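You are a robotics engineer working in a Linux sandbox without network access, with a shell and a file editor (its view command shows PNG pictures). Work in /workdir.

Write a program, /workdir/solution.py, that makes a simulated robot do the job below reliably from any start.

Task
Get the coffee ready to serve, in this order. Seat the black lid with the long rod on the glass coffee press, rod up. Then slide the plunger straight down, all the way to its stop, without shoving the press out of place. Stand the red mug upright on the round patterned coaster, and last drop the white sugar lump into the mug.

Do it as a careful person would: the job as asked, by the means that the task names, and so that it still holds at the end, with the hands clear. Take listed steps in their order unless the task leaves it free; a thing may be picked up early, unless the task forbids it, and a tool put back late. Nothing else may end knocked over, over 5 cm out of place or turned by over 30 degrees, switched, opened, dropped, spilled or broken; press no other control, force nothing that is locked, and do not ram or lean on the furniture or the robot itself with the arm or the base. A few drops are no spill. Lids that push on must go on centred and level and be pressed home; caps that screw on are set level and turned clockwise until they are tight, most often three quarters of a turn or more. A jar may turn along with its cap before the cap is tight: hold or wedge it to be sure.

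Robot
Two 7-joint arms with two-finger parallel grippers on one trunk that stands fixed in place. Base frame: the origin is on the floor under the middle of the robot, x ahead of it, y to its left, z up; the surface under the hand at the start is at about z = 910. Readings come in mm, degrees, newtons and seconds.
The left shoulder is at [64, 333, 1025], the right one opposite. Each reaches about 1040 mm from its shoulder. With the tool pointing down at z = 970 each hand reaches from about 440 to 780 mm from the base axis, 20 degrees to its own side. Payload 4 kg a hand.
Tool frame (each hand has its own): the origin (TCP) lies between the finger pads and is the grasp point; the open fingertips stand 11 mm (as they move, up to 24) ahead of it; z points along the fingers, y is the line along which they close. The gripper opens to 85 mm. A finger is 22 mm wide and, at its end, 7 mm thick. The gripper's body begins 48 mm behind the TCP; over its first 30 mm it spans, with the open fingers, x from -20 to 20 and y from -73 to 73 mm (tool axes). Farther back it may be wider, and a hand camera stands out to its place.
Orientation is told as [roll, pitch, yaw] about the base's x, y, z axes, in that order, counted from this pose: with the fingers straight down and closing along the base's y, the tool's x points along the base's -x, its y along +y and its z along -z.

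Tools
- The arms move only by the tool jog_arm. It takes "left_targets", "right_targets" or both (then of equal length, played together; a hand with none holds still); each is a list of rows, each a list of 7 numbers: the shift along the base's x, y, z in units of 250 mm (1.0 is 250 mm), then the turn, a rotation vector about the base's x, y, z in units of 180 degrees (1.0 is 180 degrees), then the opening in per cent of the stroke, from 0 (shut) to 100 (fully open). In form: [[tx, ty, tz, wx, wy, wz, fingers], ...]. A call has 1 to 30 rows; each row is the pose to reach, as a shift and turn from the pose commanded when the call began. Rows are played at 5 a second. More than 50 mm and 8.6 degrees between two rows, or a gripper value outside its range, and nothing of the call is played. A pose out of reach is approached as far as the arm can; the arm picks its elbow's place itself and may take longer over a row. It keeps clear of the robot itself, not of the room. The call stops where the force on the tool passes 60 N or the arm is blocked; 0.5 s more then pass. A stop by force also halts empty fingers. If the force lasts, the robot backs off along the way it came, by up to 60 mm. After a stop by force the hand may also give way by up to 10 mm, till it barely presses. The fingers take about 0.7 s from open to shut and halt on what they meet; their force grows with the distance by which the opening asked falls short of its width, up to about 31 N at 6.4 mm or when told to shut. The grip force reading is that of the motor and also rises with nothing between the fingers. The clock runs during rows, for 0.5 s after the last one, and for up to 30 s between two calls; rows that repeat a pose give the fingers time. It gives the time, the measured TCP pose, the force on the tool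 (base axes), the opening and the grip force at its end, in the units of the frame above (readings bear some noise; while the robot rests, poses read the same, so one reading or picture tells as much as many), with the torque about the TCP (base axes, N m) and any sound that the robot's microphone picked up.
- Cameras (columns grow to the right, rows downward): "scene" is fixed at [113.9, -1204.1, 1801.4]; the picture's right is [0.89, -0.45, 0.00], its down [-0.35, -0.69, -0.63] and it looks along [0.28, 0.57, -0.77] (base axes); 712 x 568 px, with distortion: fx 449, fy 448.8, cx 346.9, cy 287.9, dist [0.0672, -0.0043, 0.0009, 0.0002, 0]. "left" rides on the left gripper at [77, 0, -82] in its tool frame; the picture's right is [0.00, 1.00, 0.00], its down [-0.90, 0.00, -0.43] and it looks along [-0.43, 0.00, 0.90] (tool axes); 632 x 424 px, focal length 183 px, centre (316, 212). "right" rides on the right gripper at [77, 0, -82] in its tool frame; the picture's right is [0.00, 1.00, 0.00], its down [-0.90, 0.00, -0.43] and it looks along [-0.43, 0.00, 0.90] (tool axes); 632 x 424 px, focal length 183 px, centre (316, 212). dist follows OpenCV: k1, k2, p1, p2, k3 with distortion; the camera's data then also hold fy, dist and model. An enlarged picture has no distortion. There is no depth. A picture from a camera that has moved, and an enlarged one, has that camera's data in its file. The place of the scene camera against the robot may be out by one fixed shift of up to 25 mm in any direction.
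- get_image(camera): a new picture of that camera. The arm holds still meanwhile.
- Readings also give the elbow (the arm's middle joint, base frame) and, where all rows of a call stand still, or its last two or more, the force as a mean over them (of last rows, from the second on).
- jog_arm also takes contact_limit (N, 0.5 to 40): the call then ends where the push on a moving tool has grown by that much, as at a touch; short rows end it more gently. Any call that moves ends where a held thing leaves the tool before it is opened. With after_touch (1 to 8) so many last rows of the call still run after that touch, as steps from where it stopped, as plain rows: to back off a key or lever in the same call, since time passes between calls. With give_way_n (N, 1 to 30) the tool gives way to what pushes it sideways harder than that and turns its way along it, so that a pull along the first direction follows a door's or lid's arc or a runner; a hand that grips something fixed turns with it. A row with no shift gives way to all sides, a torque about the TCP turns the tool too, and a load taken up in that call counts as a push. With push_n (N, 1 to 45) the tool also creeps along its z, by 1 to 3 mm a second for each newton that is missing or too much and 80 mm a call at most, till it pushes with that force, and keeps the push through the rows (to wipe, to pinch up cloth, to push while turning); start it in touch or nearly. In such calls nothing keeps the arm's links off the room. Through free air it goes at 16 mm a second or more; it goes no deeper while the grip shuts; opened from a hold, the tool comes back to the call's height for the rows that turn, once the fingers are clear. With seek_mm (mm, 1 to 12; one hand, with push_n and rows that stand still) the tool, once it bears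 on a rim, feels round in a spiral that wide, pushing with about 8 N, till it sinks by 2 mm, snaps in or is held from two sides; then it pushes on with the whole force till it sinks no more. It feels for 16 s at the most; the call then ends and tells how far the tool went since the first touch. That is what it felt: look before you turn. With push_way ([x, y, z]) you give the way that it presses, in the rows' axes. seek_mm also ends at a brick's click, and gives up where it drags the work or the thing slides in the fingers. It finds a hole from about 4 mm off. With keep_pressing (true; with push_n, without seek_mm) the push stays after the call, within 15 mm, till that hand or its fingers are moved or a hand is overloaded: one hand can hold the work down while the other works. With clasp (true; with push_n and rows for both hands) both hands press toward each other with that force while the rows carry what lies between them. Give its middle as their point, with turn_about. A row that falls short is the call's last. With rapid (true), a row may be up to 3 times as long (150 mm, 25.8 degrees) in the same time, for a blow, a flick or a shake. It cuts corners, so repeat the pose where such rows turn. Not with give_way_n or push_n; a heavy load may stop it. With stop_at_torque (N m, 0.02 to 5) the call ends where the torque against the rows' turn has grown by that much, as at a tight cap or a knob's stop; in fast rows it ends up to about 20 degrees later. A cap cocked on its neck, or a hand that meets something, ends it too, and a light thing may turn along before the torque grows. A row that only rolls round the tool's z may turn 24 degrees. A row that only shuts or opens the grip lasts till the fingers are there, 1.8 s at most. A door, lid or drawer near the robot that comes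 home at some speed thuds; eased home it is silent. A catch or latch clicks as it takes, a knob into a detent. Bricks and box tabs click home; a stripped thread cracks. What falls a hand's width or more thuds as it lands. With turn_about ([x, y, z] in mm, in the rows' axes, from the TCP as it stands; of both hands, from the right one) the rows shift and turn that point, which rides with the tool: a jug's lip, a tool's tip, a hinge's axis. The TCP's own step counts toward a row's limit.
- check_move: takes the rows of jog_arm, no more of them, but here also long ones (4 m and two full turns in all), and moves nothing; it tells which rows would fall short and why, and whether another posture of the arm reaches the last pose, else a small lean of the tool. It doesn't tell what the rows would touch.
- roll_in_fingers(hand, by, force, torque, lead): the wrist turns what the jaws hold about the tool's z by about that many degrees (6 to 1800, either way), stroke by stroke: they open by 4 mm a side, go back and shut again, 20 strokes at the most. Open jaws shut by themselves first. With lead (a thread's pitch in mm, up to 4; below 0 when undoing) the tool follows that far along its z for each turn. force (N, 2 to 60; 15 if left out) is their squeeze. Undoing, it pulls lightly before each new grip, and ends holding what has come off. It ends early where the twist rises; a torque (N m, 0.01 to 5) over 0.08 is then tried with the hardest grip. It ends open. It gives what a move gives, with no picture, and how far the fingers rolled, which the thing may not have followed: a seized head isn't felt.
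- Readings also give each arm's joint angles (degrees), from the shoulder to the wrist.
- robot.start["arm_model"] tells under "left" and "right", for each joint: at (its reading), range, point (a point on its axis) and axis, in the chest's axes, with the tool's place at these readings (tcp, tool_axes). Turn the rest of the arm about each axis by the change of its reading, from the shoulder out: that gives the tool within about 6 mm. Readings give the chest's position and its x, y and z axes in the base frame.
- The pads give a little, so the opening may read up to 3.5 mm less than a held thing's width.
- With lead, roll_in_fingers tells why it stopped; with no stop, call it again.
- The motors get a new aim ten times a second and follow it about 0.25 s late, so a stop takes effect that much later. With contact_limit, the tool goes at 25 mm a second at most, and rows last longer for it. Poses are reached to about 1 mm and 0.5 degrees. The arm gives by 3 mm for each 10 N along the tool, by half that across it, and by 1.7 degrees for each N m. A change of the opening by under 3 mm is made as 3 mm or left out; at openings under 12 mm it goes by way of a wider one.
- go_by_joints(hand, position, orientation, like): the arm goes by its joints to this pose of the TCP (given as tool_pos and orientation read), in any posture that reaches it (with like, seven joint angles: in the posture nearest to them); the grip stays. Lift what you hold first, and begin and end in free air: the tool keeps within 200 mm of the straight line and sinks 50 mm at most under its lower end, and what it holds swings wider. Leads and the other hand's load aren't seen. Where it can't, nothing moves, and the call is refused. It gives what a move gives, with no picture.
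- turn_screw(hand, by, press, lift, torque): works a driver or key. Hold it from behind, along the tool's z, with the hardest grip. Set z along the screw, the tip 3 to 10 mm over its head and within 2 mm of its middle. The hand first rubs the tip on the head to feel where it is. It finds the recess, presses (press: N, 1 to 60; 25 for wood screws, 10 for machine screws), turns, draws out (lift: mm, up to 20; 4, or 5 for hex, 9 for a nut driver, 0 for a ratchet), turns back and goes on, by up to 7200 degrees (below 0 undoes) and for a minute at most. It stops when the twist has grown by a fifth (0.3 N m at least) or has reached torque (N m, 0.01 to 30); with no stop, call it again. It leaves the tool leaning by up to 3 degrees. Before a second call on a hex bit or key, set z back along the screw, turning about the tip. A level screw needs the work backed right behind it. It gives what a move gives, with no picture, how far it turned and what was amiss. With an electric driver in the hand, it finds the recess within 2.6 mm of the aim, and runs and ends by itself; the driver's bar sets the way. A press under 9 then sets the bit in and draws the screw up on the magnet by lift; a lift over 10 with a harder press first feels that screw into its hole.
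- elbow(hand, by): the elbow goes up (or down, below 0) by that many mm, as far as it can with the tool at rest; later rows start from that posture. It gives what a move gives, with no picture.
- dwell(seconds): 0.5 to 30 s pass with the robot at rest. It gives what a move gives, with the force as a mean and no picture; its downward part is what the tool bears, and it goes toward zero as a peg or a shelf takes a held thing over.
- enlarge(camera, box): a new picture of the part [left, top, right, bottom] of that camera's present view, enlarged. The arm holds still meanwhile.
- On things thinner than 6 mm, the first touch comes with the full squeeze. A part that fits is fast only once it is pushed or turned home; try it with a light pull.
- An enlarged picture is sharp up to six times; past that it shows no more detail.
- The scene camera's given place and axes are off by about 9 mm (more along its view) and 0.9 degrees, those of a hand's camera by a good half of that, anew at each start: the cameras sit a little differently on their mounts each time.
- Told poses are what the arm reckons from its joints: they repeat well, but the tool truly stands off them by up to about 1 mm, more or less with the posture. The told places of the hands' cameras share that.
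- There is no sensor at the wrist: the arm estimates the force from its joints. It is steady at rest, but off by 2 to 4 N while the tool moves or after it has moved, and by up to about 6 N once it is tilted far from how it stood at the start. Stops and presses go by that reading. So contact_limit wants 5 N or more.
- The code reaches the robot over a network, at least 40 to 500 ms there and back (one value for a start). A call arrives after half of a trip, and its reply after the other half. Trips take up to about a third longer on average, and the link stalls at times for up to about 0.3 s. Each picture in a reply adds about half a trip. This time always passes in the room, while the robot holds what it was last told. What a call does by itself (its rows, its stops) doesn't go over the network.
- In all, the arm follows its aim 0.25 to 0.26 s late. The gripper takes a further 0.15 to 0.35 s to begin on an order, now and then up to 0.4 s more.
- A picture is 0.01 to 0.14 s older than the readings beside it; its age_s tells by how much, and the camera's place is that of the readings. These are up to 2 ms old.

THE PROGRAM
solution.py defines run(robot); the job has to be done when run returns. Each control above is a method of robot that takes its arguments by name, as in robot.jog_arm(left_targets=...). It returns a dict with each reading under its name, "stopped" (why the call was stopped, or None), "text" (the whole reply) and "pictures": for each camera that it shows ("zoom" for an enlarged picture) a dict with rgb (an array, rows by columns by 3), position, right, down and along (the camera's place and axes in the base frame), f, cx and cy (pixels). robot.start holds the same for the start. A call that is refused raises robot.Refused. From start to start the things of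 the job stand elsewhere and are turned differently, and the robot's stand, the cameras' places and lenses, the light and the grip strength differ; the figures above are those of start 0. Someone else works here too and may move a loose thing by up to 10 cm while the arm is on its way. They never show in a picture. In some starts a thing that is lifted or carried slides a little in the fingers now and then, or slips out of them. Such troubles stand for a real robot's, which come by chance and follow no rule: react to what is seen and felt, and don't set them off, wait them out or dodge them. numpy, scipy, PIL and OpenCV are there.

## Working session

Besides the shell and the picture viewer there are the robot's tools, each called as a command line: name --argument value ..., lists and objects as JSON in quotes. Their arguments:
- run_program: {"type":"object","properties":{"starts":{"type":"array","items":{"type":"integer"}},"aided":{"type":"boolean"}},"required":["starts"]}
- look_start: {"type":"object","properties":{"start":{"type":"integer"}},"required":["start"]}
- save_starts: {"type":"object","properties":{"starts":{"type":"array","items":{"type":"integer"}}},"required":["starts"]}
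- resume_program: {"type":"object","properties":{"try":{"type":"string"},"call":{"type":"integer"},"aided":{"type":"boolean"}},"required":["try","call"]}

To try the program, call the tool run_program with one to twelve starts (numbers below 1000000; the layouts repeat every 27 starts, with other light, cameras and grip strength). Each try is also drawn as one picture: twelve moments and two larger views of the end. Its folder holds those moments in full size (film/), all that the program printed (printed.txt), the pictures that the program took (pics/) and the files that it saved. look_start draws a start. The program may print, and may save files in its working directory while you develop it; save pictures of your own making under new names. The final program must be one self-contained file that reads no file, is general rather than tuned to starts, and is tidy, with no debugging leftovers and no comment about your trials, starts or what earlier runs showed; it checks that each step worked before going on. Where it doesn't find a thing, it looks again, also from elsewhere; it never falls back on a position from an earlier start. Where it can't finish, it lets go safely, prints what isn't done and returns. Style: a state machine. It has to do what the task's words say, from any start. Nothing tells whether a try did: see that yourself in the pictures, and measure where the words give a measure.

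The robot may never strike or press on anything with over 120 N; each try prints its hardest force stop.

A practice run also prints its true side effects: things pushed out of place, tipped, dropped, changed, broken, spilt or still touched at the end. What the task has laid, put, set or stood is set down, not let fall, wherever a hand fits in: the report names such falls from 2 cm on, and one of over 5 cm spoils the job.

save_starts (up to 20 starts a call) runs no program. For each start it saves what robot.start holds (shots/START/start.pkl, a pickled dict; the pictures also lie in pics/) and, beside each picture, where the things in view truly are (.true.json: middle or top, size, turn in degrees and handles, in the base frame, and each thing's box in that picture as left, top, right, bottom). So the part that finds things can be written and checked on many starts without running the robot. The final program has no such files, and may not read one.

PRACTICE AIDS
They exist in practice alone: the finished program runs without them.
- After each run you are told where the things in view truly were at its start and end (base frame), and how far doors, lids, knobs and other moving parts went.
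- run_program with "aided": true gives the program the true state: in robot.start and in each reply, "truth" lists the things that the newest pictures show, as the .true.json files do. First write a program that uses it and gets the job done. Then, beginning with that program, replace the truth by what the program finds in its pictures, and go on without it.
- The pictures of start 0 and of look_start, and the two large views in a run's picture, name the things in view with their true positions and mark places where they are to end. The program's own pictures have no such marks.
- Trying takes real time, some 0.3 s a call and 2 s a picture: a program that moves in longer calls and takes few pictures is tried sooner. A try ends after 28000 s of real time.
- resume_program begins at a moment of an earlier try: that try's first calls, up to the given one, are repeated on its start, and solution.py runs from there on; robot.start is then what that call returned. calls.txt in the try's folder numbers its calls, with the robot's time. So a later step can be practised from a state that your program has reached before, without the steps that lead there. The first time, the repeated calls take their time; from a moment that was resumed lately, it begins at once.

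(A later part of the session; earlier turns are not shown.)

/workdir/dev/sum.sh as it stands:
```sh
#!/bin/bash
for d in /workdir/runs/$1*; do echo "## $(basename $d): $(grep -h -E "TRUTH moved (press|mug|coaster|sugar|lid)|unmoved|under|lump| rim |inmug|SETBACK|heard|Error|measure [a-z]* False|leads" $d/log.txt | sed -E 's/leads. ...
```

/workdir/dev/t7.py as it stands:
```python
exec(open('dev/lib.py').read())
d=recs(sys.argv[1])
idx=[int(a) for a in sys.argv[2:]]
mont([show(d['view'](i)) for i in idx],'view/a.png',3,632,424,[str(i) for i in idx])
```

run_program --starts '[43,48,49,50,53,54,55,56]' --aided true

```text
start 43: the program ran to its end; ended at 247 s after 135 calls; force stops 0; side effects: none; picture: runs/023_start43/film.png
truly, at the start (base frame, mm): cafetiere lid middle [470.0, -518.0, 930.0], turned -134.0 degrees; cafetiere middle [527.0, -271.0, 992.0], turned 60.0 degrees; cafetiere plunger middle [470.0, -518.0, 1002.0], slid to 0.5 (shut 0.0, open 130.0); mug middle [501.0, -828.0, 955.0], turned -25.0 degrees; coaster middle [344.0, -823.0, 913.0], turned -168.0 degrees; sugar lump middle [436.0, -635.0, 916.0], turned -94.0 degrees; pepper mill head middle [638.0, -242.0, 1144.0], turned to 0.0 degrees (shut 0.0, open 360.0); spice jar middle [600.0, -193.0, 952.0], turned -90.0 degrees; oil bottle middle [600.0, -427.0, 1005.0], turned -90.0 degrees; vinegar bottle middle [600.0, -502.0, 1042.0], turned -90.0 degrees; pepper mill middle [638.0, -242.0, 1012.0], turned -90.0 degrees; spice jar middle [630.0, -362.0, 975.0], turned -90.0 degrees; radio volume knob middle [736.0, -201.0, 1206.0], turned to 0.0 degrees (shut 0.0, open 140.0); radio tuning knob middle [736.0, -263.0, 1206.0], turned to 0.0 degrees (shut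 0.0, open 180.0); radio middle [780.0, -232.0, 1235.0], turned -90.0 degrees
truly, at the end (base frame, mm): cafetiere lid middle [514.0, -292.0, 1083.0], turned -85.0 degrees; cafetiere middle [527.0, -271.0, 992.0], turned 60.0 degrees; cafetiere plunger middle [514.0, -292.0, 1026.0], slid to 130.0 (shut 0.0, open 130.0); mug middle [359.0, -833.0, 961.0], turned -32.0 degrees; coaster middle [344.0, -823.0, 913.0], turned -168.0 degrees; sugar lump middle [342.0, -813.0, 930.0], turned -157.0 degrees; vinegar bottle middle [600.0, -502.0, 1042.0], turned -90.0 degrees
truly, parts that move: cafetiere plunger slides from 0 (shut) to 130 (open) mm: 0.5 at the start, 0.5 to 130 on the way, 130 at the end; pepper mill head turns from 0 (shut) to 360 (open) degrees: 0 at the start, 0 to 0 on the way, 0 at the end; radio volume knob turns from 0 (shut) to 140 (open) degrees: 0 at the start, 0 to 0 on the way, 0 at the end; radio tuning knob turns from 0 (shut) to 180 (open) degrees: 0 at the start, 0 to 0 on the way, 0 at the end; pan drawer slides from 0 (shut) to 400 (open) mm: 0 at the start, 0 to 0 on the way, 0 at the end; narrow drawer slides from 0 (shut) to 400 (open) mm: 0 at the start, 0 to 0 on the way, 0 at the end; baking drawer slides from 0 (shut) to 400 (open) mm: 0 at the start, 0 to 0 on the way, 0 at the end
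The coffee is ready.

start 48: the program ran to its end; ended at 272 s after 157 calls; force stops 0; side effects: none; picture: runs/023_start48/film.png
truly, at the start (base frame, mm): cafetiere lid middle [490.0, -487.0, 930.0], turned -96.0 degrees; cafetiere middle [527.0, -271.0, 992.0], turned 60.0 degrees; cafetiere plunger middle [490.0, -487.0, 1002.0], slid to 0.5 (shut 0.0, open 130.0); mug middle [533.0, -651.0, 955.0], turned -146.0 degrees; coaster middle [410.0, -966.0, 913.0], turned 38.0 degrees; sugar lump middle [306.0, -754.0, 916.0], turned -139.0 degrees; pepper mill head middle [638.0, -242.0, 1144.0], turned to 0.0 degrees (shut 0.0, open 360.0); spice jar middle [600.0, -193.0, 952.0], turned -90.0 degrees; radio volume knob middle [736.0, -201.0, 1206.0], turned to 0.0 degrees (shut 0.0, open 140.0); vinegar bottle middle [600.0, -502.0, 1042.0], turned -90.0 degrees; pepper mill middle [638.0, -242.0, 1012.0], turned -90.0 degrees; oil bottle middle [600.0, -427.0, 1005.0], turned -90.0 degrees; radio tuning knob middle [736.0, -263.0, 1206.0], turned to 0.0 degrees (shut 0.0, open 180.0); spice jar middle [630.0, -362.0, 975.0], turned -90.0 degrees
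truly, at the end (base frame, mm): cafetiere lid middle [516.0, -292.0, 1083.0], turned -55.0 degrees; cafetiere middle [527.0, -271.0, 992.0], turned 60.0 degrees; cafetiere plunger middle [516.0, -292.0, 1026.0], slid to 130.0 (shut 0.0, open 130.0); mug middle [393.0, -959.0, 961.0], turned 157.0 degrees; coaster middle [410.0, -966.0, 913.0], turned 38.0 degrees; sugar lump middle [415.0, -982.0, 928.0], turned -105.0 degrees; cooking spoon middle [676.0, -767.0, 1053.0], turned 92.0 degrees; cooking spoon middle [701.0, -764.0, 1049.0], turned 87.0 degrees; cooking spoon middle [715.0, -819.0, 1051.0], turned -90.0 degrees; vinegar bottle middle [600.0, -502.0, 1042.0], turned -90.0 degrees; utensil crock middle [700.0, -792.0, 995.0], turned -90.0 degrees; pan drawer middle [494.0, -712.0, 777.0], slid to 0.0 (shut 0.0, open 400.0)
truly, parts that move: cafetiere plunger slides from 0 (shut) to 130 (open) mm: 0.5 at the start, 0.4 to 130 on the way, 130 at the end; pepper mill head turns from 0 (shut) to 360 (open) degrees: 0 at the start, 0 to 0 on the way, 0 at the end; radio volume knob turns from 0 (shut) to 140 (open) degrees: 0 at the start, 0 to 0 on the way, 0 at the end; radio tuning knob turns from 0 (shut) to 180 (open) degrees: 0 at the start, 0 to 0 on the way, 0 at the end; pan drawer slides from 0 (shut) to 400 (open) mm: 0 at the start, 0 to 0 on the way, 0 at the end; narrow drawer slides from 0 (shut) to 400 (open) mm: 0 at the start, 0 to 0 on the way, 0 at the end; baking drawer slides from 0 (shut) to 400 (open) mm: 0 at the start, 0 to 0 on the way, 0 at the end
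Could not pick up the mug: the mug is not between the fingers
The coffee is ready.

start 49: the program ran to its end; ended at 379 s after 182 calls; force stops 0; side effects: none; picture: runs/023_start49/film.png
truly, at the start (base frame, mm): cafetiere lid middle [418.0, -583.0, 930.0], turned 167.0 degrees; cafetiere middle [527.0, -271.0, 992.0], turned 60.0 degrees; cafetiere plunger middle [418.0, -583.0, 1002.0], slid to 0.5 (shut 0.0, open 130.0); mug middle [458.0, -725.0, 955.0], turned -157.0 degrees; coaster middle [362.0, -973.0, 913.0], turned 63.0 degrees; sugar lump middle [299.0, -487.0, 916.0], turned -138.0 degrees; pepper mill head middle [638.0, -242.0, 1144.0], turned to 0.0 degrees (shut 0.0, open 360.0); spice jar middle [600.0, -193.0, 952.0], turned -90.0 degrees; pepper mill middle [638.0, -242.0, 1012.0], turned -90.0 degrees; radio volume knob middle [736.0, -201.0, 1206.0], turned to 0.0 degrees (shut 0.0, open 140.0); vinegar bottle middle [600.0, -502.0, 1042.0], turned -90.0 degrees; oil bottle middle [600.0, -427.0, 1005.0], turned -90.0 degrees; radio tuning knob middle [736.0, -263.0, 1206.0], turned to 0.0 degrees (shut 0.0, open 180.0); spice jar middle [630.0, -362.0, 975.0], turned -90.0 degrees
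truly, at the end (base frame, mm): cafetiere lid middle [515.0, -292.0, 1083.0], turned -145.0 degrees; cafetiere middle [527.0, -271.0, 992.0], turned 60.0 degrees; cafetiere plunger middle [515.0, -292.0, 1026.0], slid to 130.0 (shut 0.0, open 130.0); mug middle [348.0, -962.0, 961.0], turned 140.0 degrees; coaster middle [362.0, -973.0, 913.0], turned 63.0 degrees; sugar lump middle [373.0, -986.0, 930.0], turned -138.0 degrees; cooking spoon middle [676.0, -767.0, 1053.0], turned 92.0 degrees; cooking spoon middle [701.0, -764.0, 1049.0], turned 87.0 degrees
truly, parts that move: cafetiere plunger slides from 0 (shut) to 130 (open) mm: 0.5 at the start, 0.4 to 130 on the way, 130 at the end; pepper mill head turns from 0 (shut) to 360 (open) degrees: 0 at the start, 0 to 0 on the way, 0 at the end; radio volume knob turns from 0 (shut) to 140 (open) degrees: 0 at the start, 0 to 0 on the way, 0 at the end; radio tuning knob turns from 0 (shut) to 180 (open) degrees: 0 at the start, 0 to 0 on the way, 0 at the end; pan drawer slides from 0 (shut) to 400 (open) mm: 0 at the start, 0 to 0 on the way, 0 at the end; narrow drawer slides from 0 (shut) to 400 (open) mm: 0 at the start, 0 to 0 on the way, 0 at the end; baking drawer slides from 0 (shut) to 400 (open) mm: 0 at the start, 0 to 0 on the way, 0 at the end
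Could not seat the lid on the press: the lid has shifted in the fingers
The coffee is ready.

start 50: the program ran to its end; ended at 249 s after 140 calls; force stops 0; side effects: none; picture: runs/023_start50/film.png
truly, at the start (base frame, mm): cafetiere lid middle [496.0, 351.0, 930.0], turned -163.0 degrees; cafetiere middle [321.0, 477.0, 992.0], turned 150.0 degrees; cafetiere plunger middle [496.0, 351.0, 1002.0], slid to 0.5 (shut 0.0, open 130.0); mug middle [652.0, 333.0, 955.0], turned -43.0 degrees; coaster middle [804.0, 304.0, 913.0], turned 49.0 degrees; sugar lump middle [670.0, 489.0, 916.0], turned -84.0 degrees; pepper mill head middle [292.0, 588.0, 1144.0], turned to 0.0 degrees (shut 0.0, open 360.0); pepper mill middle [292.0, 588.0, 1012.0], turned 0.0 degrees; oil bottle middle [477.0, 550.0, 1005.0], turned 0.0 degrees; radio tuning knob middle [313.0, 686.0, 1206.0], turned to 0.0 degrees (shut 0.0, open 180.0); spice jar middle [412.0, 580.0, 975.0], turned 0.0 degrees; vinegar bottle middle [552.0, 550.0, 1042.0], turned 0.0 degrees; spice jar middle [243.0, 550.0, 952.0], turned 0.0 degrees; radio middle [282.0, 730.0, 1235.0], turned 0.0 degrees; recipe tin lid middle [307.0, 735.0, 1098.0], turned 0.0 degrees; sauce bottle middle [537.0, 650.0, 1020.0], turned 0.0 degrees
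truly, at the end (base frame, mm): cafetiere lid middle [342.0, 466.0, 1083.0], turned -69.0 degrees; cafetiere middle [321.0, 477.0, 992.0], turned 150.0 degrees; cafetiere plunger middle [342.0, 466.0, 1026.0], slid to 130.0 (shut 0.0, open 130.0); mug middle [818.0, 291.0, 961.0], turned -43.0 degrees; coaster middle [804.0, 304.0, 913.0], turned 49.0 degrees; sugar lump middle [812.0, 304.0, 928.0], turned 177.0 degrees; vinegar bottle middle [552.0, 550.0, 1042.0], turned 0.0 degrees; oil bottle middle [477.0, 550.0, 1005.0], turned 0.0 degrees; spice jar middle [412.0, 580.0, 975.0], turned 0.0 degrees; cooking spoon middle [817.0, 626.0, 1053.0], turned -178.0 degrees; sauce bottle middle [537.0, 650.0, 1020.0], turned 0.0 degrees; pepper mill head middle [292.0, 588.0, 1144.0], turned to 0.0 degrees (shut 0.0, open 360.0); cooking spoon middle [815.0, 651.0, 1049.0], turned 177.0 degrees; pepper mill middle [292.0, 588.0, 1012.0], turned 0.0 degrees; ale flagon middle [619.0, 728.0, 1049.0], turned -12.0 degrees
truly, parts that move: cafetiere plunger slides from 0 (shut) to 130 (open) mm: 0.5 at the start, 0.4 to 130 on the way, 130 at the end; pepper mill head turns from 0 (shut) to 360 (open) degrees: 0 at the start, 0 to 0 on the way, 0 at the end; radio tuning knob turns from 0 (shut) to 180 (open) degrees: 0 at the start, 0 to 0 on the way, 0 at the end; pan drawer slides from 0 (shut) to 400 (open) mm: 0 at the start, 0 to 0 on the way, 0 at the end; narrow drawer slides from 0 (shut) to 400 (open) mm: 0 at the start, 0 to 0 on the way, 0 at the end; radio volume knob turns from 0 (shut) to 140 (open) degrees: 0 at the start, 0 to 0 on the way, 0 at the end
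The coffee is ready.

start 53: the program ran to its end; ended at 329 s after 185 calls; force stops 0; side effects: coaster was pushed out of place; picture: runs/023_start53/film.png
truly, at the start (base frame, mm): cafetiere lid middle [570.0, 433.0, 930.0], turned -1.0 degrees; cafetiere middle [371.0, 477.0, 992.0], turned 150.0 degrees; cafetiere plunger middle [570.0, 433.0, 1002.0], slid to 0.5 (shut 0.0, open 130.0); mug middle [738.0, 502.0, 955.0], turned -67.0 degrees; coaster middle [930.0, 399.0, 913.0], turned 107.0 degrees; sugar lump middle [718.0, 293.0, 916.0], turned 176.0 degrees; pepper mill head middle [342.0, 588.0, 1144.0], turned to 0.0 degrees (shut 0.0, open 360.0); radio volume knob middle [301.0, 686.0, 1206.0], turned to 0.0 degrees (shut 0.0, open 140.0); pepper mill middle [342.0, 588.0, 1012.0], turned 0.0 degrees; radio tuning knob middle [363.0, 686.0, 1206.0], turned to 0.0 degrees (shut 0.0, open 180.0); spice jar middle [293.0, 550.0, 952.0], turned 0.0 degrees; radio middle [332.0, 730.0, 1235.0], turned 0.0 degrees; spice jar middle [462.0, 580.0, 975.0], turned 0.0 degrees; oil bottle middle [527.0, 550.0, 1005.0], turned 0.0 degrees; recipe tin lid middle [357.0, 735.0, 1098.0], turned 0.0 degrees; vinegar bottle middle [602.0, 550.0, 1042.0], turned 0.0 degrees
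truly, at the end (base frame, mm): cafetiere lid middle [392.0, 466.0, 1083.0], turned 26.0 degrees; cafetiere middle [371.0, 477.0, 992.0], turned 150.0 degrees; cafetiere plunger middle [392.0, 466.0, 1026.0], slid to 130.0 (shut 0.0, open 130.0); mug middle [1000.0, 398.0, 961.0], turned -149.0 degrees; coaster middle [1017.0, 403.0, 913.0], turned 100.0 degrees; sugar lump middle [1037.0, 409.0, 928.0], turned -127.0 degrees; cooking spoon middle [867.0, 626.0, 1053.0], turned -178.0 degrees; cooking spoon middle [864.0, 651.0, 1049.0], turned 177.0 degrees; vinegar bottle middle [602.0, 550.0, 1042.0], turned 0.0 degrees; cooking spoon middle [919.0, 665.0, 1051.0], turned 0.0 degrees; utensil crock middle [892.0, 650.0, 995.0], turned 0.0 degrees; oil bottle middle [527.0, 550.0, 1005.0], turned 0.0 degrees; sauce bottle middle [587.0, 650.0, 1020.0], turned 0.0 degrees; ale flagon middle [669.0, 728.0, 1049.0], turned -12.0 degrees; pan drawer middle [812.0, 444.0, 777.0], slid to 0.0 (shut 0.0, open 400.0); spice jar middle [462.0, 580.0, 975.0], turned 0.0 degrees
truly, parts that move: cafetiere plunger slides from 0 (shut) to 130 (open) mm: 0.5 at the start, 0.4 to 130 on the way, 130 at the end; pepper mill head turns from 0 (shut) to 360 (open) degrees: 0 at the start, 0 to 0 on the way, 0 at the end; radio volume knob turns from 0 (shut) to 140 (open) degrees: 0 at the start, 0 to 0 on the way, 0 at the end; radio tuning knob turns from 0 (shut) to 180 (open) degrees: 0 at the start, 0 to 0 on the way, 0 at the end; pan drawer slides from 0 (shut) to 400 (open) mm: 0 at the start, 0 to 0 on the way, 0 at the end; narrow drawer slides from 0 (shut) to 400 (open) mm: 0 at the start, 0 to 0 on the way, 0 at the end; radio socket switch turns from 0 (shut) to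 50 (open) degrees: 50 at the start, 50 to 50 on the way, 50 at the end; baking drawer slides from 0 (shut) to 400 (open) mm: 0 at the start, 0 to 0 on the way, 0 at the end
The mug does not stand on the middle of the coaster.
Could not stand the mug on the coaster: there is no safe pose to set the mug down
The coffee is ready.

start 54: the program ran to its end; ended at 282 s after 162 calls; force stops 0; side effects: none; picture: runs/023_start54/film.png
truly, at the start (base frame, mm): cafetiere lid middle [360.0, -643.0, 930.0], turned -15.0 degrees; cafetiere middle [527.0, -271.0, 992.0], turned 60.0 degrees; cafetiere plunger middle [360.0, -643.0, 1002.0], slid to 0.5 (shut 0.0, open 130.0); mug middle [466.0, -874.0, 955.0], turned 55.0 degrees; coaster middle [325.0, -995.0, 913.0], turned -62.0 degrees; sugar lump middle [306.0, -744.0, 916.0], turned 172.0 degrees; pepper mill head middle [638.0, -242.0, 1144.0], turned to 0.0 degrees (shut 0.0, open 360.0); spice jar middle [600.0, -193.0, 952.0], turned -90.0 degrees; pepper mill middle [638.0, -242.0, 1012.0], turned -90.0 degrees; radio volume knob middle [736.0, -201.0, 1206.0], turned to 0.0 degrees (shut 0.0, open 140.0); radio tuning knob middle [736.0, -263.0, 1206.0], turned to 0.0 degrees (shut 0.0, open 180.0); vinegar bottle middle [600.0, -502.0, 1042.0], turned -90.0 degrees; oil bottle middle [600.0, -427.0, 1005.0], turned -90.0 degrees; radio middle [780.0, -232.0, 1235.0], turned -90.0 degrees
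truly, at the end (base frame, mm): cafetiere lid middle [516.0, -292.0, 1083.0], turned 49.0 degrees; cafetiere middle [527.0, -271.0, 992.0], turned 60.0 degrees; cafetiere plunger middle [516.0, -292.0, 1026.0], slid to 130.0 (shut 0.0, open 130.0); mug middle [329.0, -978.0, 961.0], turned 78.0 degrees; coaster middle [325.0, -995.0, 913.0], turned -62.0 degrees; sugar lump middle [341.0, -1002.0, 930.0], turned -107.0 degrees; cooking spoon middle [676.0, -767.0, 1053.0], turned 92.0 degrees
truly, parts that move: cafetiere plunger slides from 0 (shut) to 130 (open) mm: 0.5 at the start, 0.4 to 130 on the way, 130 at the end; pepper mill head turns from 0 (shut) to 360 (open) degrees: 0 at the start, 0 to 0 on the way, 0 at the end; radio volume knob turns from 0 (shut) to 140 (open) degrees: 0 at the start, 0 to 0 on the way, 0 at the end; radio tuning knob turns from 0 (shut) to 180 (open) degrees: 0 at the start, 0 to 0 on the way, 0 at the end; pan drawer slides from 0 (shut) to 400 (open) mm: 0 at the start, 0 to 0 on the way, 0 at the end; narrow drawer slides from 0 (shut) to 400 (open) mm: 0 at the start, 0 to 0 on the way, 0 at the end; baking drawer slides from 0 (shut) to 400 (open) mm: 0 at the start, 0 to 0 on the way, 0 at the end
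Could not pick up the sugar: the fingers shut to 0 mm, not on the sugar
The coffee is ready.

start 55: the program ran to its end; ended at 220 s after 128 calls; force stops 0; side effects: none; picture: runs/023_start55/film.png
truly, at the start (base frame, mm): cafetiere lid middle [457.0, 365.0, 930.0], turned 50.0 degrees; cafetiere middle [321.0, 527.0, 992.0], turned 150.0 degrees; cafetiere plunger middle [457.0, 365.0, 1002.0], slid to 0.5 (shut 0.0, open 130.0); mug middle [888.0, 451.0, 955.0], turned 146.0 degrees; coaster middle [873.0, 319.0, 913.0], turned 91.0 degrees; sugar lump middle [669.0, 424.0, 916.0], turned 114.0 degrees; pepper mill head middle [292.0, 638.0, 1144.0], turned to 0.0 degrees (shut 0.0, open 360.0); pepper mill middle [292.0, 638.0, 1012.0], turned 0.0 degrees; radio tuning knob middle [313.0, 736.0, 1206.0], turned to 0.0 degrees (shut 0.0, open 180.0); radio volume knob middle [251.0, 736.0, 1206.0], turned to 0.0 degrees (shut 0.0, open 140.0); spice jar middle [243.0, 600.0, 952.0], turned 0.0 degrees; spice jar middle [412.0, 630.0, 975.0], turned 0.0 degrees; oil bottle middle [477.0, 600.0, 1005.0], turned 0.0 degrees; radio middle [282.0, 780.0, 1235.0], turned 0.0 degrees; vinegar bottle middle [552.0, 600.0, 1042.0], turned 0.0 degrees; recipe tin lid middle [307.0, 785.0, 1098.0], turned 0.0 degrees
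truly, at the end (base frame, mm): cafetiere lid middle [447.0, 364.0, 931.0], turned 63.0 degrees; cafetiere middle [281.0, 556.0, 992.0], turned 156.0 degrees; cafetiere plunger middle [448.0, 364.0, 1001.0], slid to 2.5 (shut 0.0, open 130.0); mug middle [888.0, 451.0, 955.0], turned 146.0 degrees; coaster middle [873.0, 319.0, 913.0], turned 91.0 degrees; sugar lump middle [669.0, 424.0, 916.0], turned 114.0 degrees; pepper mill head middle [292.0, 638.0, 1144.0], turned to 0.0 degrees (shut 0.0, open 360.0); radio tuning knob middle [313.0, 736.0, 1206.0], turned to 0.0 degrees (shut 0.0, open 180.0); radio volume knob middle [251.0, 736.0, 1206.0], turned to 0.0 degrees (shut 0.0, open 140.0); pepper mill middle [292.0, 638.0, 1012.0], turned 0.0 degrees; radio middle [282.0, 780.0, 1235.0], turned 0.0 degrees; spice jar middle [244.0, 605.0, 952.0], turned -14.0 degrees; spice jar middle [412.0, 630.0, 975.0], turned 0.0 degrees; recipe tin lid middle [307.0, 785.0, 1098.0], turned 0.0 degrees; oil bottle middle [477.0, 600.0, 1005.0], turned 0.0 degrees; vinegar bottle middle [552.0, 600.0, 1042.0], turned 0.0 degrees
truly, parts that move: cafetiere plunger slides from 0 (shut) to 130 (open) mm: 0.5 at the start, 0.5 to 2.7 on the way, 2.5 at the end; pepper mill head turns from 0 (shut) to 360 (open) degrees: 0 at the start, 0 to 0 on the way, 0 at the end; radio tuning knob turns from 0 (shut) to 180 (open) degrees: 0 at the start, 0 to 0 on the way, 0 at the end; radio volume knob turns from 0 (shut) to 140 (open) degrees: 0 at the start, 0 to 0 on the way, 0 at the end; pan drawer slides from 0 (shut) to 400 (open) mm: 0 at the start, 0 to 0 on the way, 0 at the end; narrow drawer slides from 0 (shut) to 400 (open) mm: 0 at the start, 0 to 0 on the way, 0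 at the end
Could not seat the lid on the press: the lid has shifted in the fingers
Could not pick up the lid: the press is not to be seen
Not done: pick up the lid; seat the lid on the press; slide the plunger down; pick up the mug; stand the mug on the coaster; see the mug standing on the coaster; pick up the sugar; drop the sugar into the mug; see the sugar in the mug

start 56: the program ran to its end; ended at 390 s after 224 calls; force stops 0; side effects: none; picture: runs/023_start56/film.png
truly, at the start (base frame, mm): cafetiere lid middle [373.0, -305.0, 930.0], turned 170.0 degrees; cafetiere middle [527.0, -271.0, 992.0], turned 60.0 degrees; cafetiere plunger middle [373.0, -305.0, 1002.0], slid to 0.5 (shut 0.0, open 130.0); mug middle [558.0, -694.0, 955.0], turned 168.0 degrees; coaster middle [519.0, -911.0, 913.0], turned 59.0 degrees; sugar lump middle [404.0, -719.0, 916.0], turned 62.0 degrees; vinegar bottle middle [600.0, -502.0, 1042.0], turned -90.0 degrees; pepper mill head middle [638.0, -242.0, 1144.0], turned to 0.0 degrees (shut 0.0, open 360.0); oil bottle middle [600.0, -427.0, 1005.0], turned -90.0 degrees; spice jar middle [600.0, -193.0, 952.0], turned -90.0 degrees; spice jar middle [630.0, -362.0, 975.0], turned -90.0 degrees; pepper mill middle [638.0, -242.0, 1012.0], turned -90.0 degrees; radio volume knob middle [736.0, -201.0, 1206.0], turned to 0.0 degrees (shut 0.0, open 140.0); sauce bottle middle [700.0, -487.0, 1020.0], turned -90.0 degrees; radio tuning knob middle [736.0, -263.0, 1206.0], turned to 0.0 degrees (shut 0.0, open 180.0); radio middle [780.0, -232.0, 1235.0], turned -90.0 degrees
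truly, at the end (base frame, mm): cafetiere lid middle [551.0, -298.0, 1083.0], turned -117.0 degrees; cafetiere middle [559.0, -273.0, 992.0], turned 75.0 degrees; cafetiere plunger middle [551.0, -298.0, 1026.0], slid to 130.0 (shut 0.0, open 130.0); mug middle [503.0, -904.0, 961.0], turned 154.0 degrees; coaster middle [519.0, -911.0, 913.0], turned 59.0 degrees; sugar lump middle [521.0, -915.0, 928.0], turned 39.0 degrees; cooking spoon middle [676.0, -767.0, 1053.0], turned 92.0 degrees; cooking spoon middle [701.0, -764.0, 1049.0], turned 87.0 degrees; vinegar bottle middle [600.0, -502.0, 1042.0], turned -90.0 degrees; cooking spoon middle [715.0, -819.0, 1051.0], turned -90.0 degrees; utensil crock middle [700.0, -792.0, 995.0], turned -90.0 degrees; pan drawer middle [494.0, -712.0, 777.0], slid to 0.0 (shut 0.0, open 400.0); oil bottle middle [600.0, -427.0, 1005.0], turned -90.0 degrees; sauce bottle middle [700.0, -487.0, 1020.0], turned -90.0 degrees
truly, parts that move: cafetiere plunger slides from 0 (shut) to 130 (open) mm: 0.5 at the start, 0.4 to 130 on the way, 130 at the end; pepper mill head turns from 0 (shut) to 360 (open) degrees: 0 at the start, 0 to 0 on the way, 0 at the end; radio volume knob turns from 0 (shut) to 140 (open) degrees: 0 at the start, 0 to 0 on the way, 0 at the end; radio tuning knob turns from 0 (shut) to 180 (open) degrees: 0 at the start, 0 to 0 on the way, 0 at the end; pan drawer slides from 0 (shut) to 400 (open) mm: 0 at the start, 0 to 0 on the way, 0 at the end; narrow drawer slides from 0 (shut) to 400 (open) mm: 0 at the start, 0 to 0 on the way, 0 at the end
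Could not seat the lid on the press: the lid has shifted in the fingers
Could not seat the lid on the press: the lid has shifted in the fingers
The coffee is ready.
```

```bash
cd /workdir; dev/sum.sh 023 40; for s in 55; do grep -v "^[0-9]* *\(jog\|go_\)" runs/023_start$s/log.txt | sed -n '1,200p' | cut -c1-150 | sed -n '/== seat_lid/,$p' | head -70; done
```

```text
## 023_start43: survey|unmoved 59 1.19 1.36|MOVED mug [ 483.3 -819.8 955. ] -> [ 470.5 -883.5 955. ]|MOVED mug [ 470.5 -883.5 955. ] -> [ 468.5 -894.5 955. ]|under 1.0 0.4|lump 0.4 145|lump 0.25 70|rim 0.85 0.1|rim 0.92 0.2|under 1.0 0.4|lump 0.63 64|inmug True off 2|
## 023_start48: survey|unmoved 59 1.23 1.33|MOVED mug [ 549.2 -640.1 955. ] -> [ 483.8 -612.5 955. ]|SETBACK the mug is not between the fingers|measure mug False|survey|under 0.89 0.4|lump 0.52 192|lump 0.14 41|rim 1.0 0.4|rim 0.86 0.4|under 0.89 0.5|lump 0.31 49|inmug True off 5|
## 023_start49: survey|SETBACK the lid has shifted in the fingers|unmoved 59 1.25 1.19|under 0.75 0.5|lump 0.41 102|lump 0.17 34|rim 0.92 0.5|rim 0.9 0.4|under 0.73 0.4|lump 0.46 44|inmug True off 2|
## 023_start50: survey|unmoved 149 1.15 1.01|under 1.0 0.4|lump 0.42 143|lump 0.22 77|rim 1.0 0.4|rim 1.0 0.6|under 1.0 0.6|lump 0.24 53|inmug True off 4|
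## 023_start53: survey|unmoved 149 1.21 1.32|MOVED coaster [930. 399. 913.] -> [1018. 403. 913.]|SETBACK there is no safe pose to set the mug down|survey|under 0.66 5.5|lump 0.33 169|lump 0.3 64|rim 0.99 0.3|under 0.66 5.2|lump 0.45 101|inmug True off 38|
## 023_start54: survey|unmoved 59 1.07 1.33|under 0.85 0.7|lump 0.37 156|lump 0.43 111|MOVED sugar [ 306. -744. 916.] -> [ 375. -680. 916.]|SETBACK the fingers shut to 0 mm, not on the sugar|lump 0.03 11|lump 0.28 171|lump 0.36 98|rim 1.0 0.0|rim 0.93 0.5|under 0.85 0.9|lump 0.36 35|inmug True off 5|
## 023_start55: survey|SETBACK the lid has shifted in the fingers|measure press False|survey|measure press False|survey|measure press False|SETBACK the press is not to be seen|
## 023_start56: survey|SETBACK the lid has shifted in the fingers|MOVED lid [ 354. -307. 933.] -> [ 352. -307. 931.]|SETBACK the lid has shifted in the fingers|MOVED lid [ 324. -297. 935.] -> [ 321. -296. 932.]|measure press False|unmoved 73 0.58 1.13|under 0.75 0.3|lump 0.56 199|lump 0.15 48|rim 1.0 0.1|rim 1.0 0.3|under 0.75 0.3|lump 0.39 74|inmug True off 5|
85 == seat_lid
85 route [ 456.1  365.6 1055.7    4.5   35. ] [ 429.2  427.7 1055.4   86.5   35. ]
96 route [ 429.   428.1 1055.9   86.3   35.2] [ 429.2  427.7 1221.2   86.5   35. ]
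99 route [ 429.3  428.  1220.6   86.3   35.1] [ 340.8  516.1 1221.2  105.5   35. ]
102 pic 16 [ 341.3  515.5 1222.   105.7   34.4] f183 q0.99
102 pic 17 [ 341.3  515.5 1222.   105.7   34.4] f591 q0.99
102 brim [ 346.4  502.4 1096.8] err [-0.6 -0.6  0.8] lid-press [ 55.  -51.3 104. ]
102 SETBACK the lid has shifted in the fingers
102 == recover
105 route [ 341.2  515.6 1277.1  105.7   34.9] [ 429.6  427.2 1277.1   86.8   34.9]
108 route [ 429.3  427.1 1276.6   86.7   34.8] [ 429.6  427.2 1055.4   86.8   34.9]
115 route [ 429.7  427.1 1057.    86.6   35.2] [ 456.4  365.6 1055.4    4.5   35. ]
133 == pick_lid
133 route [ 456.7  365.1 1154.6    4.5   34.9] [ 402.3  360.8 1121.3    4.7   15. ]
135 pic 18 [ 402.2  360.9 1121.1    4.4   15.1] f183 q0.99
135 pic 19 [ 402.2  360.9 1121.1    4.4   15.1] f774 q0.99
135 brim [446.  364.2 928.6] err [-1.   0.2  0.6] lid-press [ 143.6 -182.   -61. ]
135 measure lid True [446.  364.2 910. ] err [-1.   0.2]
135 route [ 402.2  360.9 1121.1    4.4   15.1] [ 316.7  468.2 1161.3   63.5   15. ]
140 pic 20 [ 316.7  467.9 1161.6   63.8   15.1] f183 q0.99
140 pic 21 [ 316.7  467.9 1161.6   63.8   15.1] f700 q0.99
140 pic 22 [ 316.7  467.9 1161.6   63.8   15.1] f798 q0.99
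140 measure press False [340.5 515.9 910. ] err None
140 route [ 316.7  467.9 1161.6   63.8   15.1] [ 394.8  502.3 1203.6   27.1   25. ]
146 pic 23 [ 394.8  502.3 1204.    27.1   25. ] f183 q0.99
146 route [ 394.8  502.3 1204.    27.1   25. ] [ 411.   462.2 1204.    21.4   25. ] [ 507.   474.3 1204.    17.7   25. ] [ 640.4  516.8 1203.6   17.7 
153 pic 24 [ 640.3  516.3 1203.2   17.8   25. ] f183 q0.99
153 route [ 640.3  516.3 1203.2   17.8   25. ] [ 867.7  519.1 1200.2   13.    55. ]
157 pic 25 [ 867.8  519.5 1199.9   13.3   54.8] f183 q0.99
157 leads {'lid': [([447.0, 367.0], 3), ([307.0, 549.0], 232)], 'press': [([445.0, 366.0], 229)], 'mug': [([901.0, 442.0], 4)], 'coaster': [([868.0, 3
157 route [ 867.8  519.5 1199.9   13.3   54.8] [ 837.3  367.6 1197.9    2.6   45. ]
162 pic 26 [ 837.1  367.7 1198.2    2.6   44.9] f183 q0.99
162 route [ 837.1  367.7 1198.2    2.6   44.9] [ 568.8  365.3 1203.6    3.6   25. ]
167 pic 27 [ 568.1  364.8 1203.4    3.6   24.9] f183 q0.99
167 route [ 568.1  364.8 1203.4    3.6   24.9] [ 339.   363.6 1203.6    6.3   25. ]
172 pic 28 [ 338.9  364.  1203.6    6.    24.9] f183 q0.99
172 leads {'lid': [([449.0, 365.0], 3), ([308.0, 539.0], 223)], 'press': [([308.0, 542.0], 6)], 'mug': [([900.0, 441.0], 5)], 'coaster': [([868.0, 320
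172 route [ 338.9  364.  1203.6    6.    24.9] [ 303.4  486.8 1153.6   85.6   25. ]
184 pic 29 [ 303.3  487.  1153.7   85.7   25. ] f183 q0.99
184 pic 30 [ 303.3  487.  1153.7   85.7   25. ] f704 q0.99
184 pic 31 [ 303.3  487.  1153.7   85.7   25. ] f698 q0.99
184 measure press False None err None
184 route [ 303.3  487.  1153.7   85.7   25. ] [ 301.6  433.7 1203.6   22.9   25. ]
192 pic 32 [ 301.4  433.4 1203.6   22.8   25.1] f183 q0.99
192 route [ 301.4  433.4 1203.6   22.8   25.1] [ 529.6  439.6 1203.6   12.9   25. ]
197 pic 33 [ 529.7  439.7 1203.7   13.    25.3] f183 q0.99
197 route [ 529.7  439.7 1203.7   13.    25.3] [ 797.2  448.  1197.9    8.9   45. ]
202 pic 34 [ 796.8  447.9 1198.2    8.9   45. ] f183 q0.99
202 leads {'lid': [([448.0, 365.0], 1)], 'press': [([305.0, 540.0], 6)], 'mug': [([900.0, 442.0], 5)], 'coaster': [([872.0, 322.0], 3)], 'sugar': [([6
202 route [ 796.8  447.9 1198.2    8.9   45. ] [ 301.1  485.3 1153.6   85.7   25. ]
215 pic 35 [ 301.2  485.2 1153.3   85.5   25.2] f183 q0.99
215 pic 36 [ 301.2  485.2 1153.3   85.5   25.2] f698 q0.99
215 pic 37 [ 301.2  485.2 1153.3   85.5   25.2] f698 q0.99
215 measure press False None err None
215 SETBACK the press is not to be seen
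215 == recover
220 cpu 31.459987794
```

```bash
cd /workdir && sed -n '/measure press True/,/== pick_lid/p' runs/023_start55/log.txt | cut -c1-150 | sed -n 1,75p; python dev/t7.py 023_start55 8 10 14 16 20 21 29 30 35
```

```text
60 measure press True [340.8 516.1 910. ] err [-1.4  1.4]
60 route [ 345.5  416.8 1153.7   93.1   24.9] [ 340.8  516.1 1186.2  105.5   35. ]
62     jog [ 340.3  516.5 1186.3] F [-1. -1. -1.] w 85.2 q [  -2    2    0   89   34   96 -101]  
62 pic 10 [ 340.3  516.5 1186.3  105.4   35. ] f183 q0.99
62 pic 11 [ 340.3  516.5 1186.3  105.4   35. ] f813 q0.99
62 measure press True [340.5 515.9 910. ] err [-1.7  1.1]
62 route [ 340.3  516.5 1186.3  105.4   35. ] [ 456.2  364.7 1133.2    4.6   35. ]
66     jog [ 379.1  466.1 1168.3] F [-2.  0. -2.] w 85.2 q [  3  -7  -4 100  34  80 -82]  
68     jog [ 417.4  415.2 1151.2] F [-2. -1. -1.] w 85.2 q [ 11 -13   3 109  29  61 -54]  
70     go_ [ 417.8  415.4 1151. ] F [-2.  1. -0.] w 85.2 q [ -4 -13  -8 108  24  59 -49]  
72     jog [ 456.2  365.  1133.5] F [-1.  0.  1.] w 85.2 q [  8 -13  10 112   5  46  -5]  
73     go_ [ 456.   364.8 1133.6] F [-1. -1.  0.] w 85.2 q [ -4 -12   1 111   0  46   1]  
73 pic 12 [ 456.   364.8 1133.6    4.5   35. ] f183 q0.99
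73 pic 13 [ 456.   364.8 1133.6    4.5   35. ] f842 q0.99
73 brim [456.3 365.5 927. ] err [-0.7  0.5  0. ] lid-press [ 114.8 -149.8  -62. ]
73 measure lid True [456.3 365.5 910. ] err [-0.7  0.5]
75     jog [ 456.7  365.8 1123.2] F [-2. -1. -0.] w 85.2 q [ -4 -12   2 113  -1  44   1]  
78     jog [ 456.6  365.4 1077.9] F [-1.  0. -0.] w 85.2 q [ -4 -10   2 120  -1  35   2]  
81     jog [ 456.4  365.6 1033.4] F [-1.  0.  1.] w 85.2 q [ -4  -7   2 127  -1  25   2] 8 
81 pic 14 [ 456.4  365.6 1033.4    4.5   35. ] f183 q0.99
81 pic 15 [ 456.4  365.6 1033.4    4.5   35. ] f577 q0.99
81 brim [456.3 365.4 927.3] err [-0.7  0.4  0.3] lid-press [ 114.8 -149.8  -62. ]
84     jog [ 456.4  365.6 1033.5] F [-1.  0.  1.] w 4.8 q [ -4  -7   2 127  -1  25   2]  
85     jog [ 456.1  365.6 1055.7] F [-3.  0. -2.] w 4.8 q [ -4  -9   2 124  -1  30   2]  
85 == seat_lid
85 route [ 456.1  365.6 1055.7    4.5   35. ] [ 429.2  427.7 1055.4   86.5   35. ]
88     jog [ 446.5  386.4 1055.4] F [-1.  0. -0.] w 4.8 q [-28  -6 -32 121  27  39 -54]  
90     go_ [ 446.8  386.4 1055.8] F [-2. -0. -1.] w 4.8 q [  4  -6  -4 121  33  42 -61]  
92     jog [ 438.   406.4 1055.7] F [-1. -1.  0.] w 4.8 q [  5   2 -10 113  40  61 -93]  
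93     go_ [ 437.9  406.5 1055.7] F [-1. -1. -0.] w 4.8 q [  5   2 -10 113  40  61 -93]  
96     jog [ 429.   428.1 1055.9] F [-1. -1. -2.] w 4.8 q [   7   11   -7  103   37   76 -112]  
96 route [ 429.   428.1 1055.9   86.3   35.2] [ 429.2  427.7 1221.2   86.5   35. ]
99     jog [ 429.3  428.  1220.6] F [-2. -0. -2.] w 4.8 q [  7   8  -6  77  36 100 -94]  
99 route [ 429.3  428.  1220.6   86.3   35.1] [ 340.8  516.1 1221.2  105.5   35. ]
102     jog [ 341.3  515.5 1222. ] F [ 0. -5.  1.] w 4.8 q [ -1   2   2  82  34 102 -97]  
102 pic 16 [ 341.3  515.5 1222.   105.7   34.4] f183 q0.99
102 pic 17 [ 341.3  515.5 1222.   105.7   34.4] f591 q0.99
102 brim [ 346.4  502.4 1096.8] err [-0.6 -0.6  0.8] lid-press [ 55.  -51.3 104. ]
102 SETBACK the lid has shifted in the fingers
102 == recover
105     jog [ 341.2  515.6 1277.1] F [-1. -2. -2.] w 4.8 q [ -1   4   2  70  36 110 -91]  
105 route [ 341.2  515.6 1277.1  105.7   34.9] [ 429.6  427.2 1277.1   86.8   34.9]
108     jog [ 429.3  427.1 1276.6] F [-1.  0. -1.] w 4.8 q [  8   9  -5  64  37 109 -88]  
108 route [ 429.3  427.1 1276.6   86.7   34.8] [ 429.6  427.2 1055.4   86.8   34.9]
110     jog [ 429.4  427.2 1165.7] F [-0. -0.  0.] w 4.8 q [   8    7   -5   87   35   92 -101]  
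113     jog [ 429.9  427.6 1057.3] F [-2. -1.  4.] w 4.8 q [   8   11   -5  103   37   76 -112]  
114     jog [ 429.9  427.  1057. ] F [-2. -0.  7.] w 4.8 q [   8   11   -5  103   37   76 -113]  
115     jog [ 429.7  427.1 1057. ] F [-2. -1. 11.] w 4.8 q [   8   11   -5  103   37   76 -113]  
115 route [ 429.7  427.1 1057.    86.6   35.2] [ 456.4  365.6 1055.4    4.5   35. ]
118     jog [ 438.1  407.2 1054.9] F [-2.  1.  6.] w 4.8 q [  8   3  -8 114  41  61 -94]  
120     jog [ 447.6  386.5 1055.1] F [-2.  1.  4.] w 4.8 q [  5  -6  -3 121  33  42 -60]  
122     jog [ 457.   366.7 1055.1] F [-3.  2.  4.] w 4.8 q [ 19 -10  21 124   9  31  -8]  
124     go_ [ 456.1  365.7 1055.5] F [-2. -1. -1.] w 4.8 q [ -4  -9   2 124  -1  30   2]  
125     jog [ 456.1  365.7 1055.4] F [-2. -1.  1.] w 4.8 q [ -4  -9   2 124  -1  30   2] 7 stopped in row 3 (left hand): the force on the tool changed
126     jog [ 455.9  365.6 1055.4] F [-1. -1.  2.] w 4.8 q [ -4  -9   2 124  -1  30   2] 7 stopped in row 3 (left hand): the force on the tool changed
127     jog [ 455.7  365.6 1055.5] F [-1. -2.  1.] w 4.8 q [ -4  -9   2 124  -1  30   2] 7 stopped in row 3 (left hand): the force on the tool changed
130     jog [ 456.5  365.2 1055.2] F [ 0. -1. -0.] w 85.2 q [ -4  -9   2 124  -1  30   2]  
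133     jog [ 456.7  365.1 1154.6] F [ 0. -1. -0.] w 85.2 q [ -4 -13   2 108  -1  50   1]  
133 == pick_lid
```

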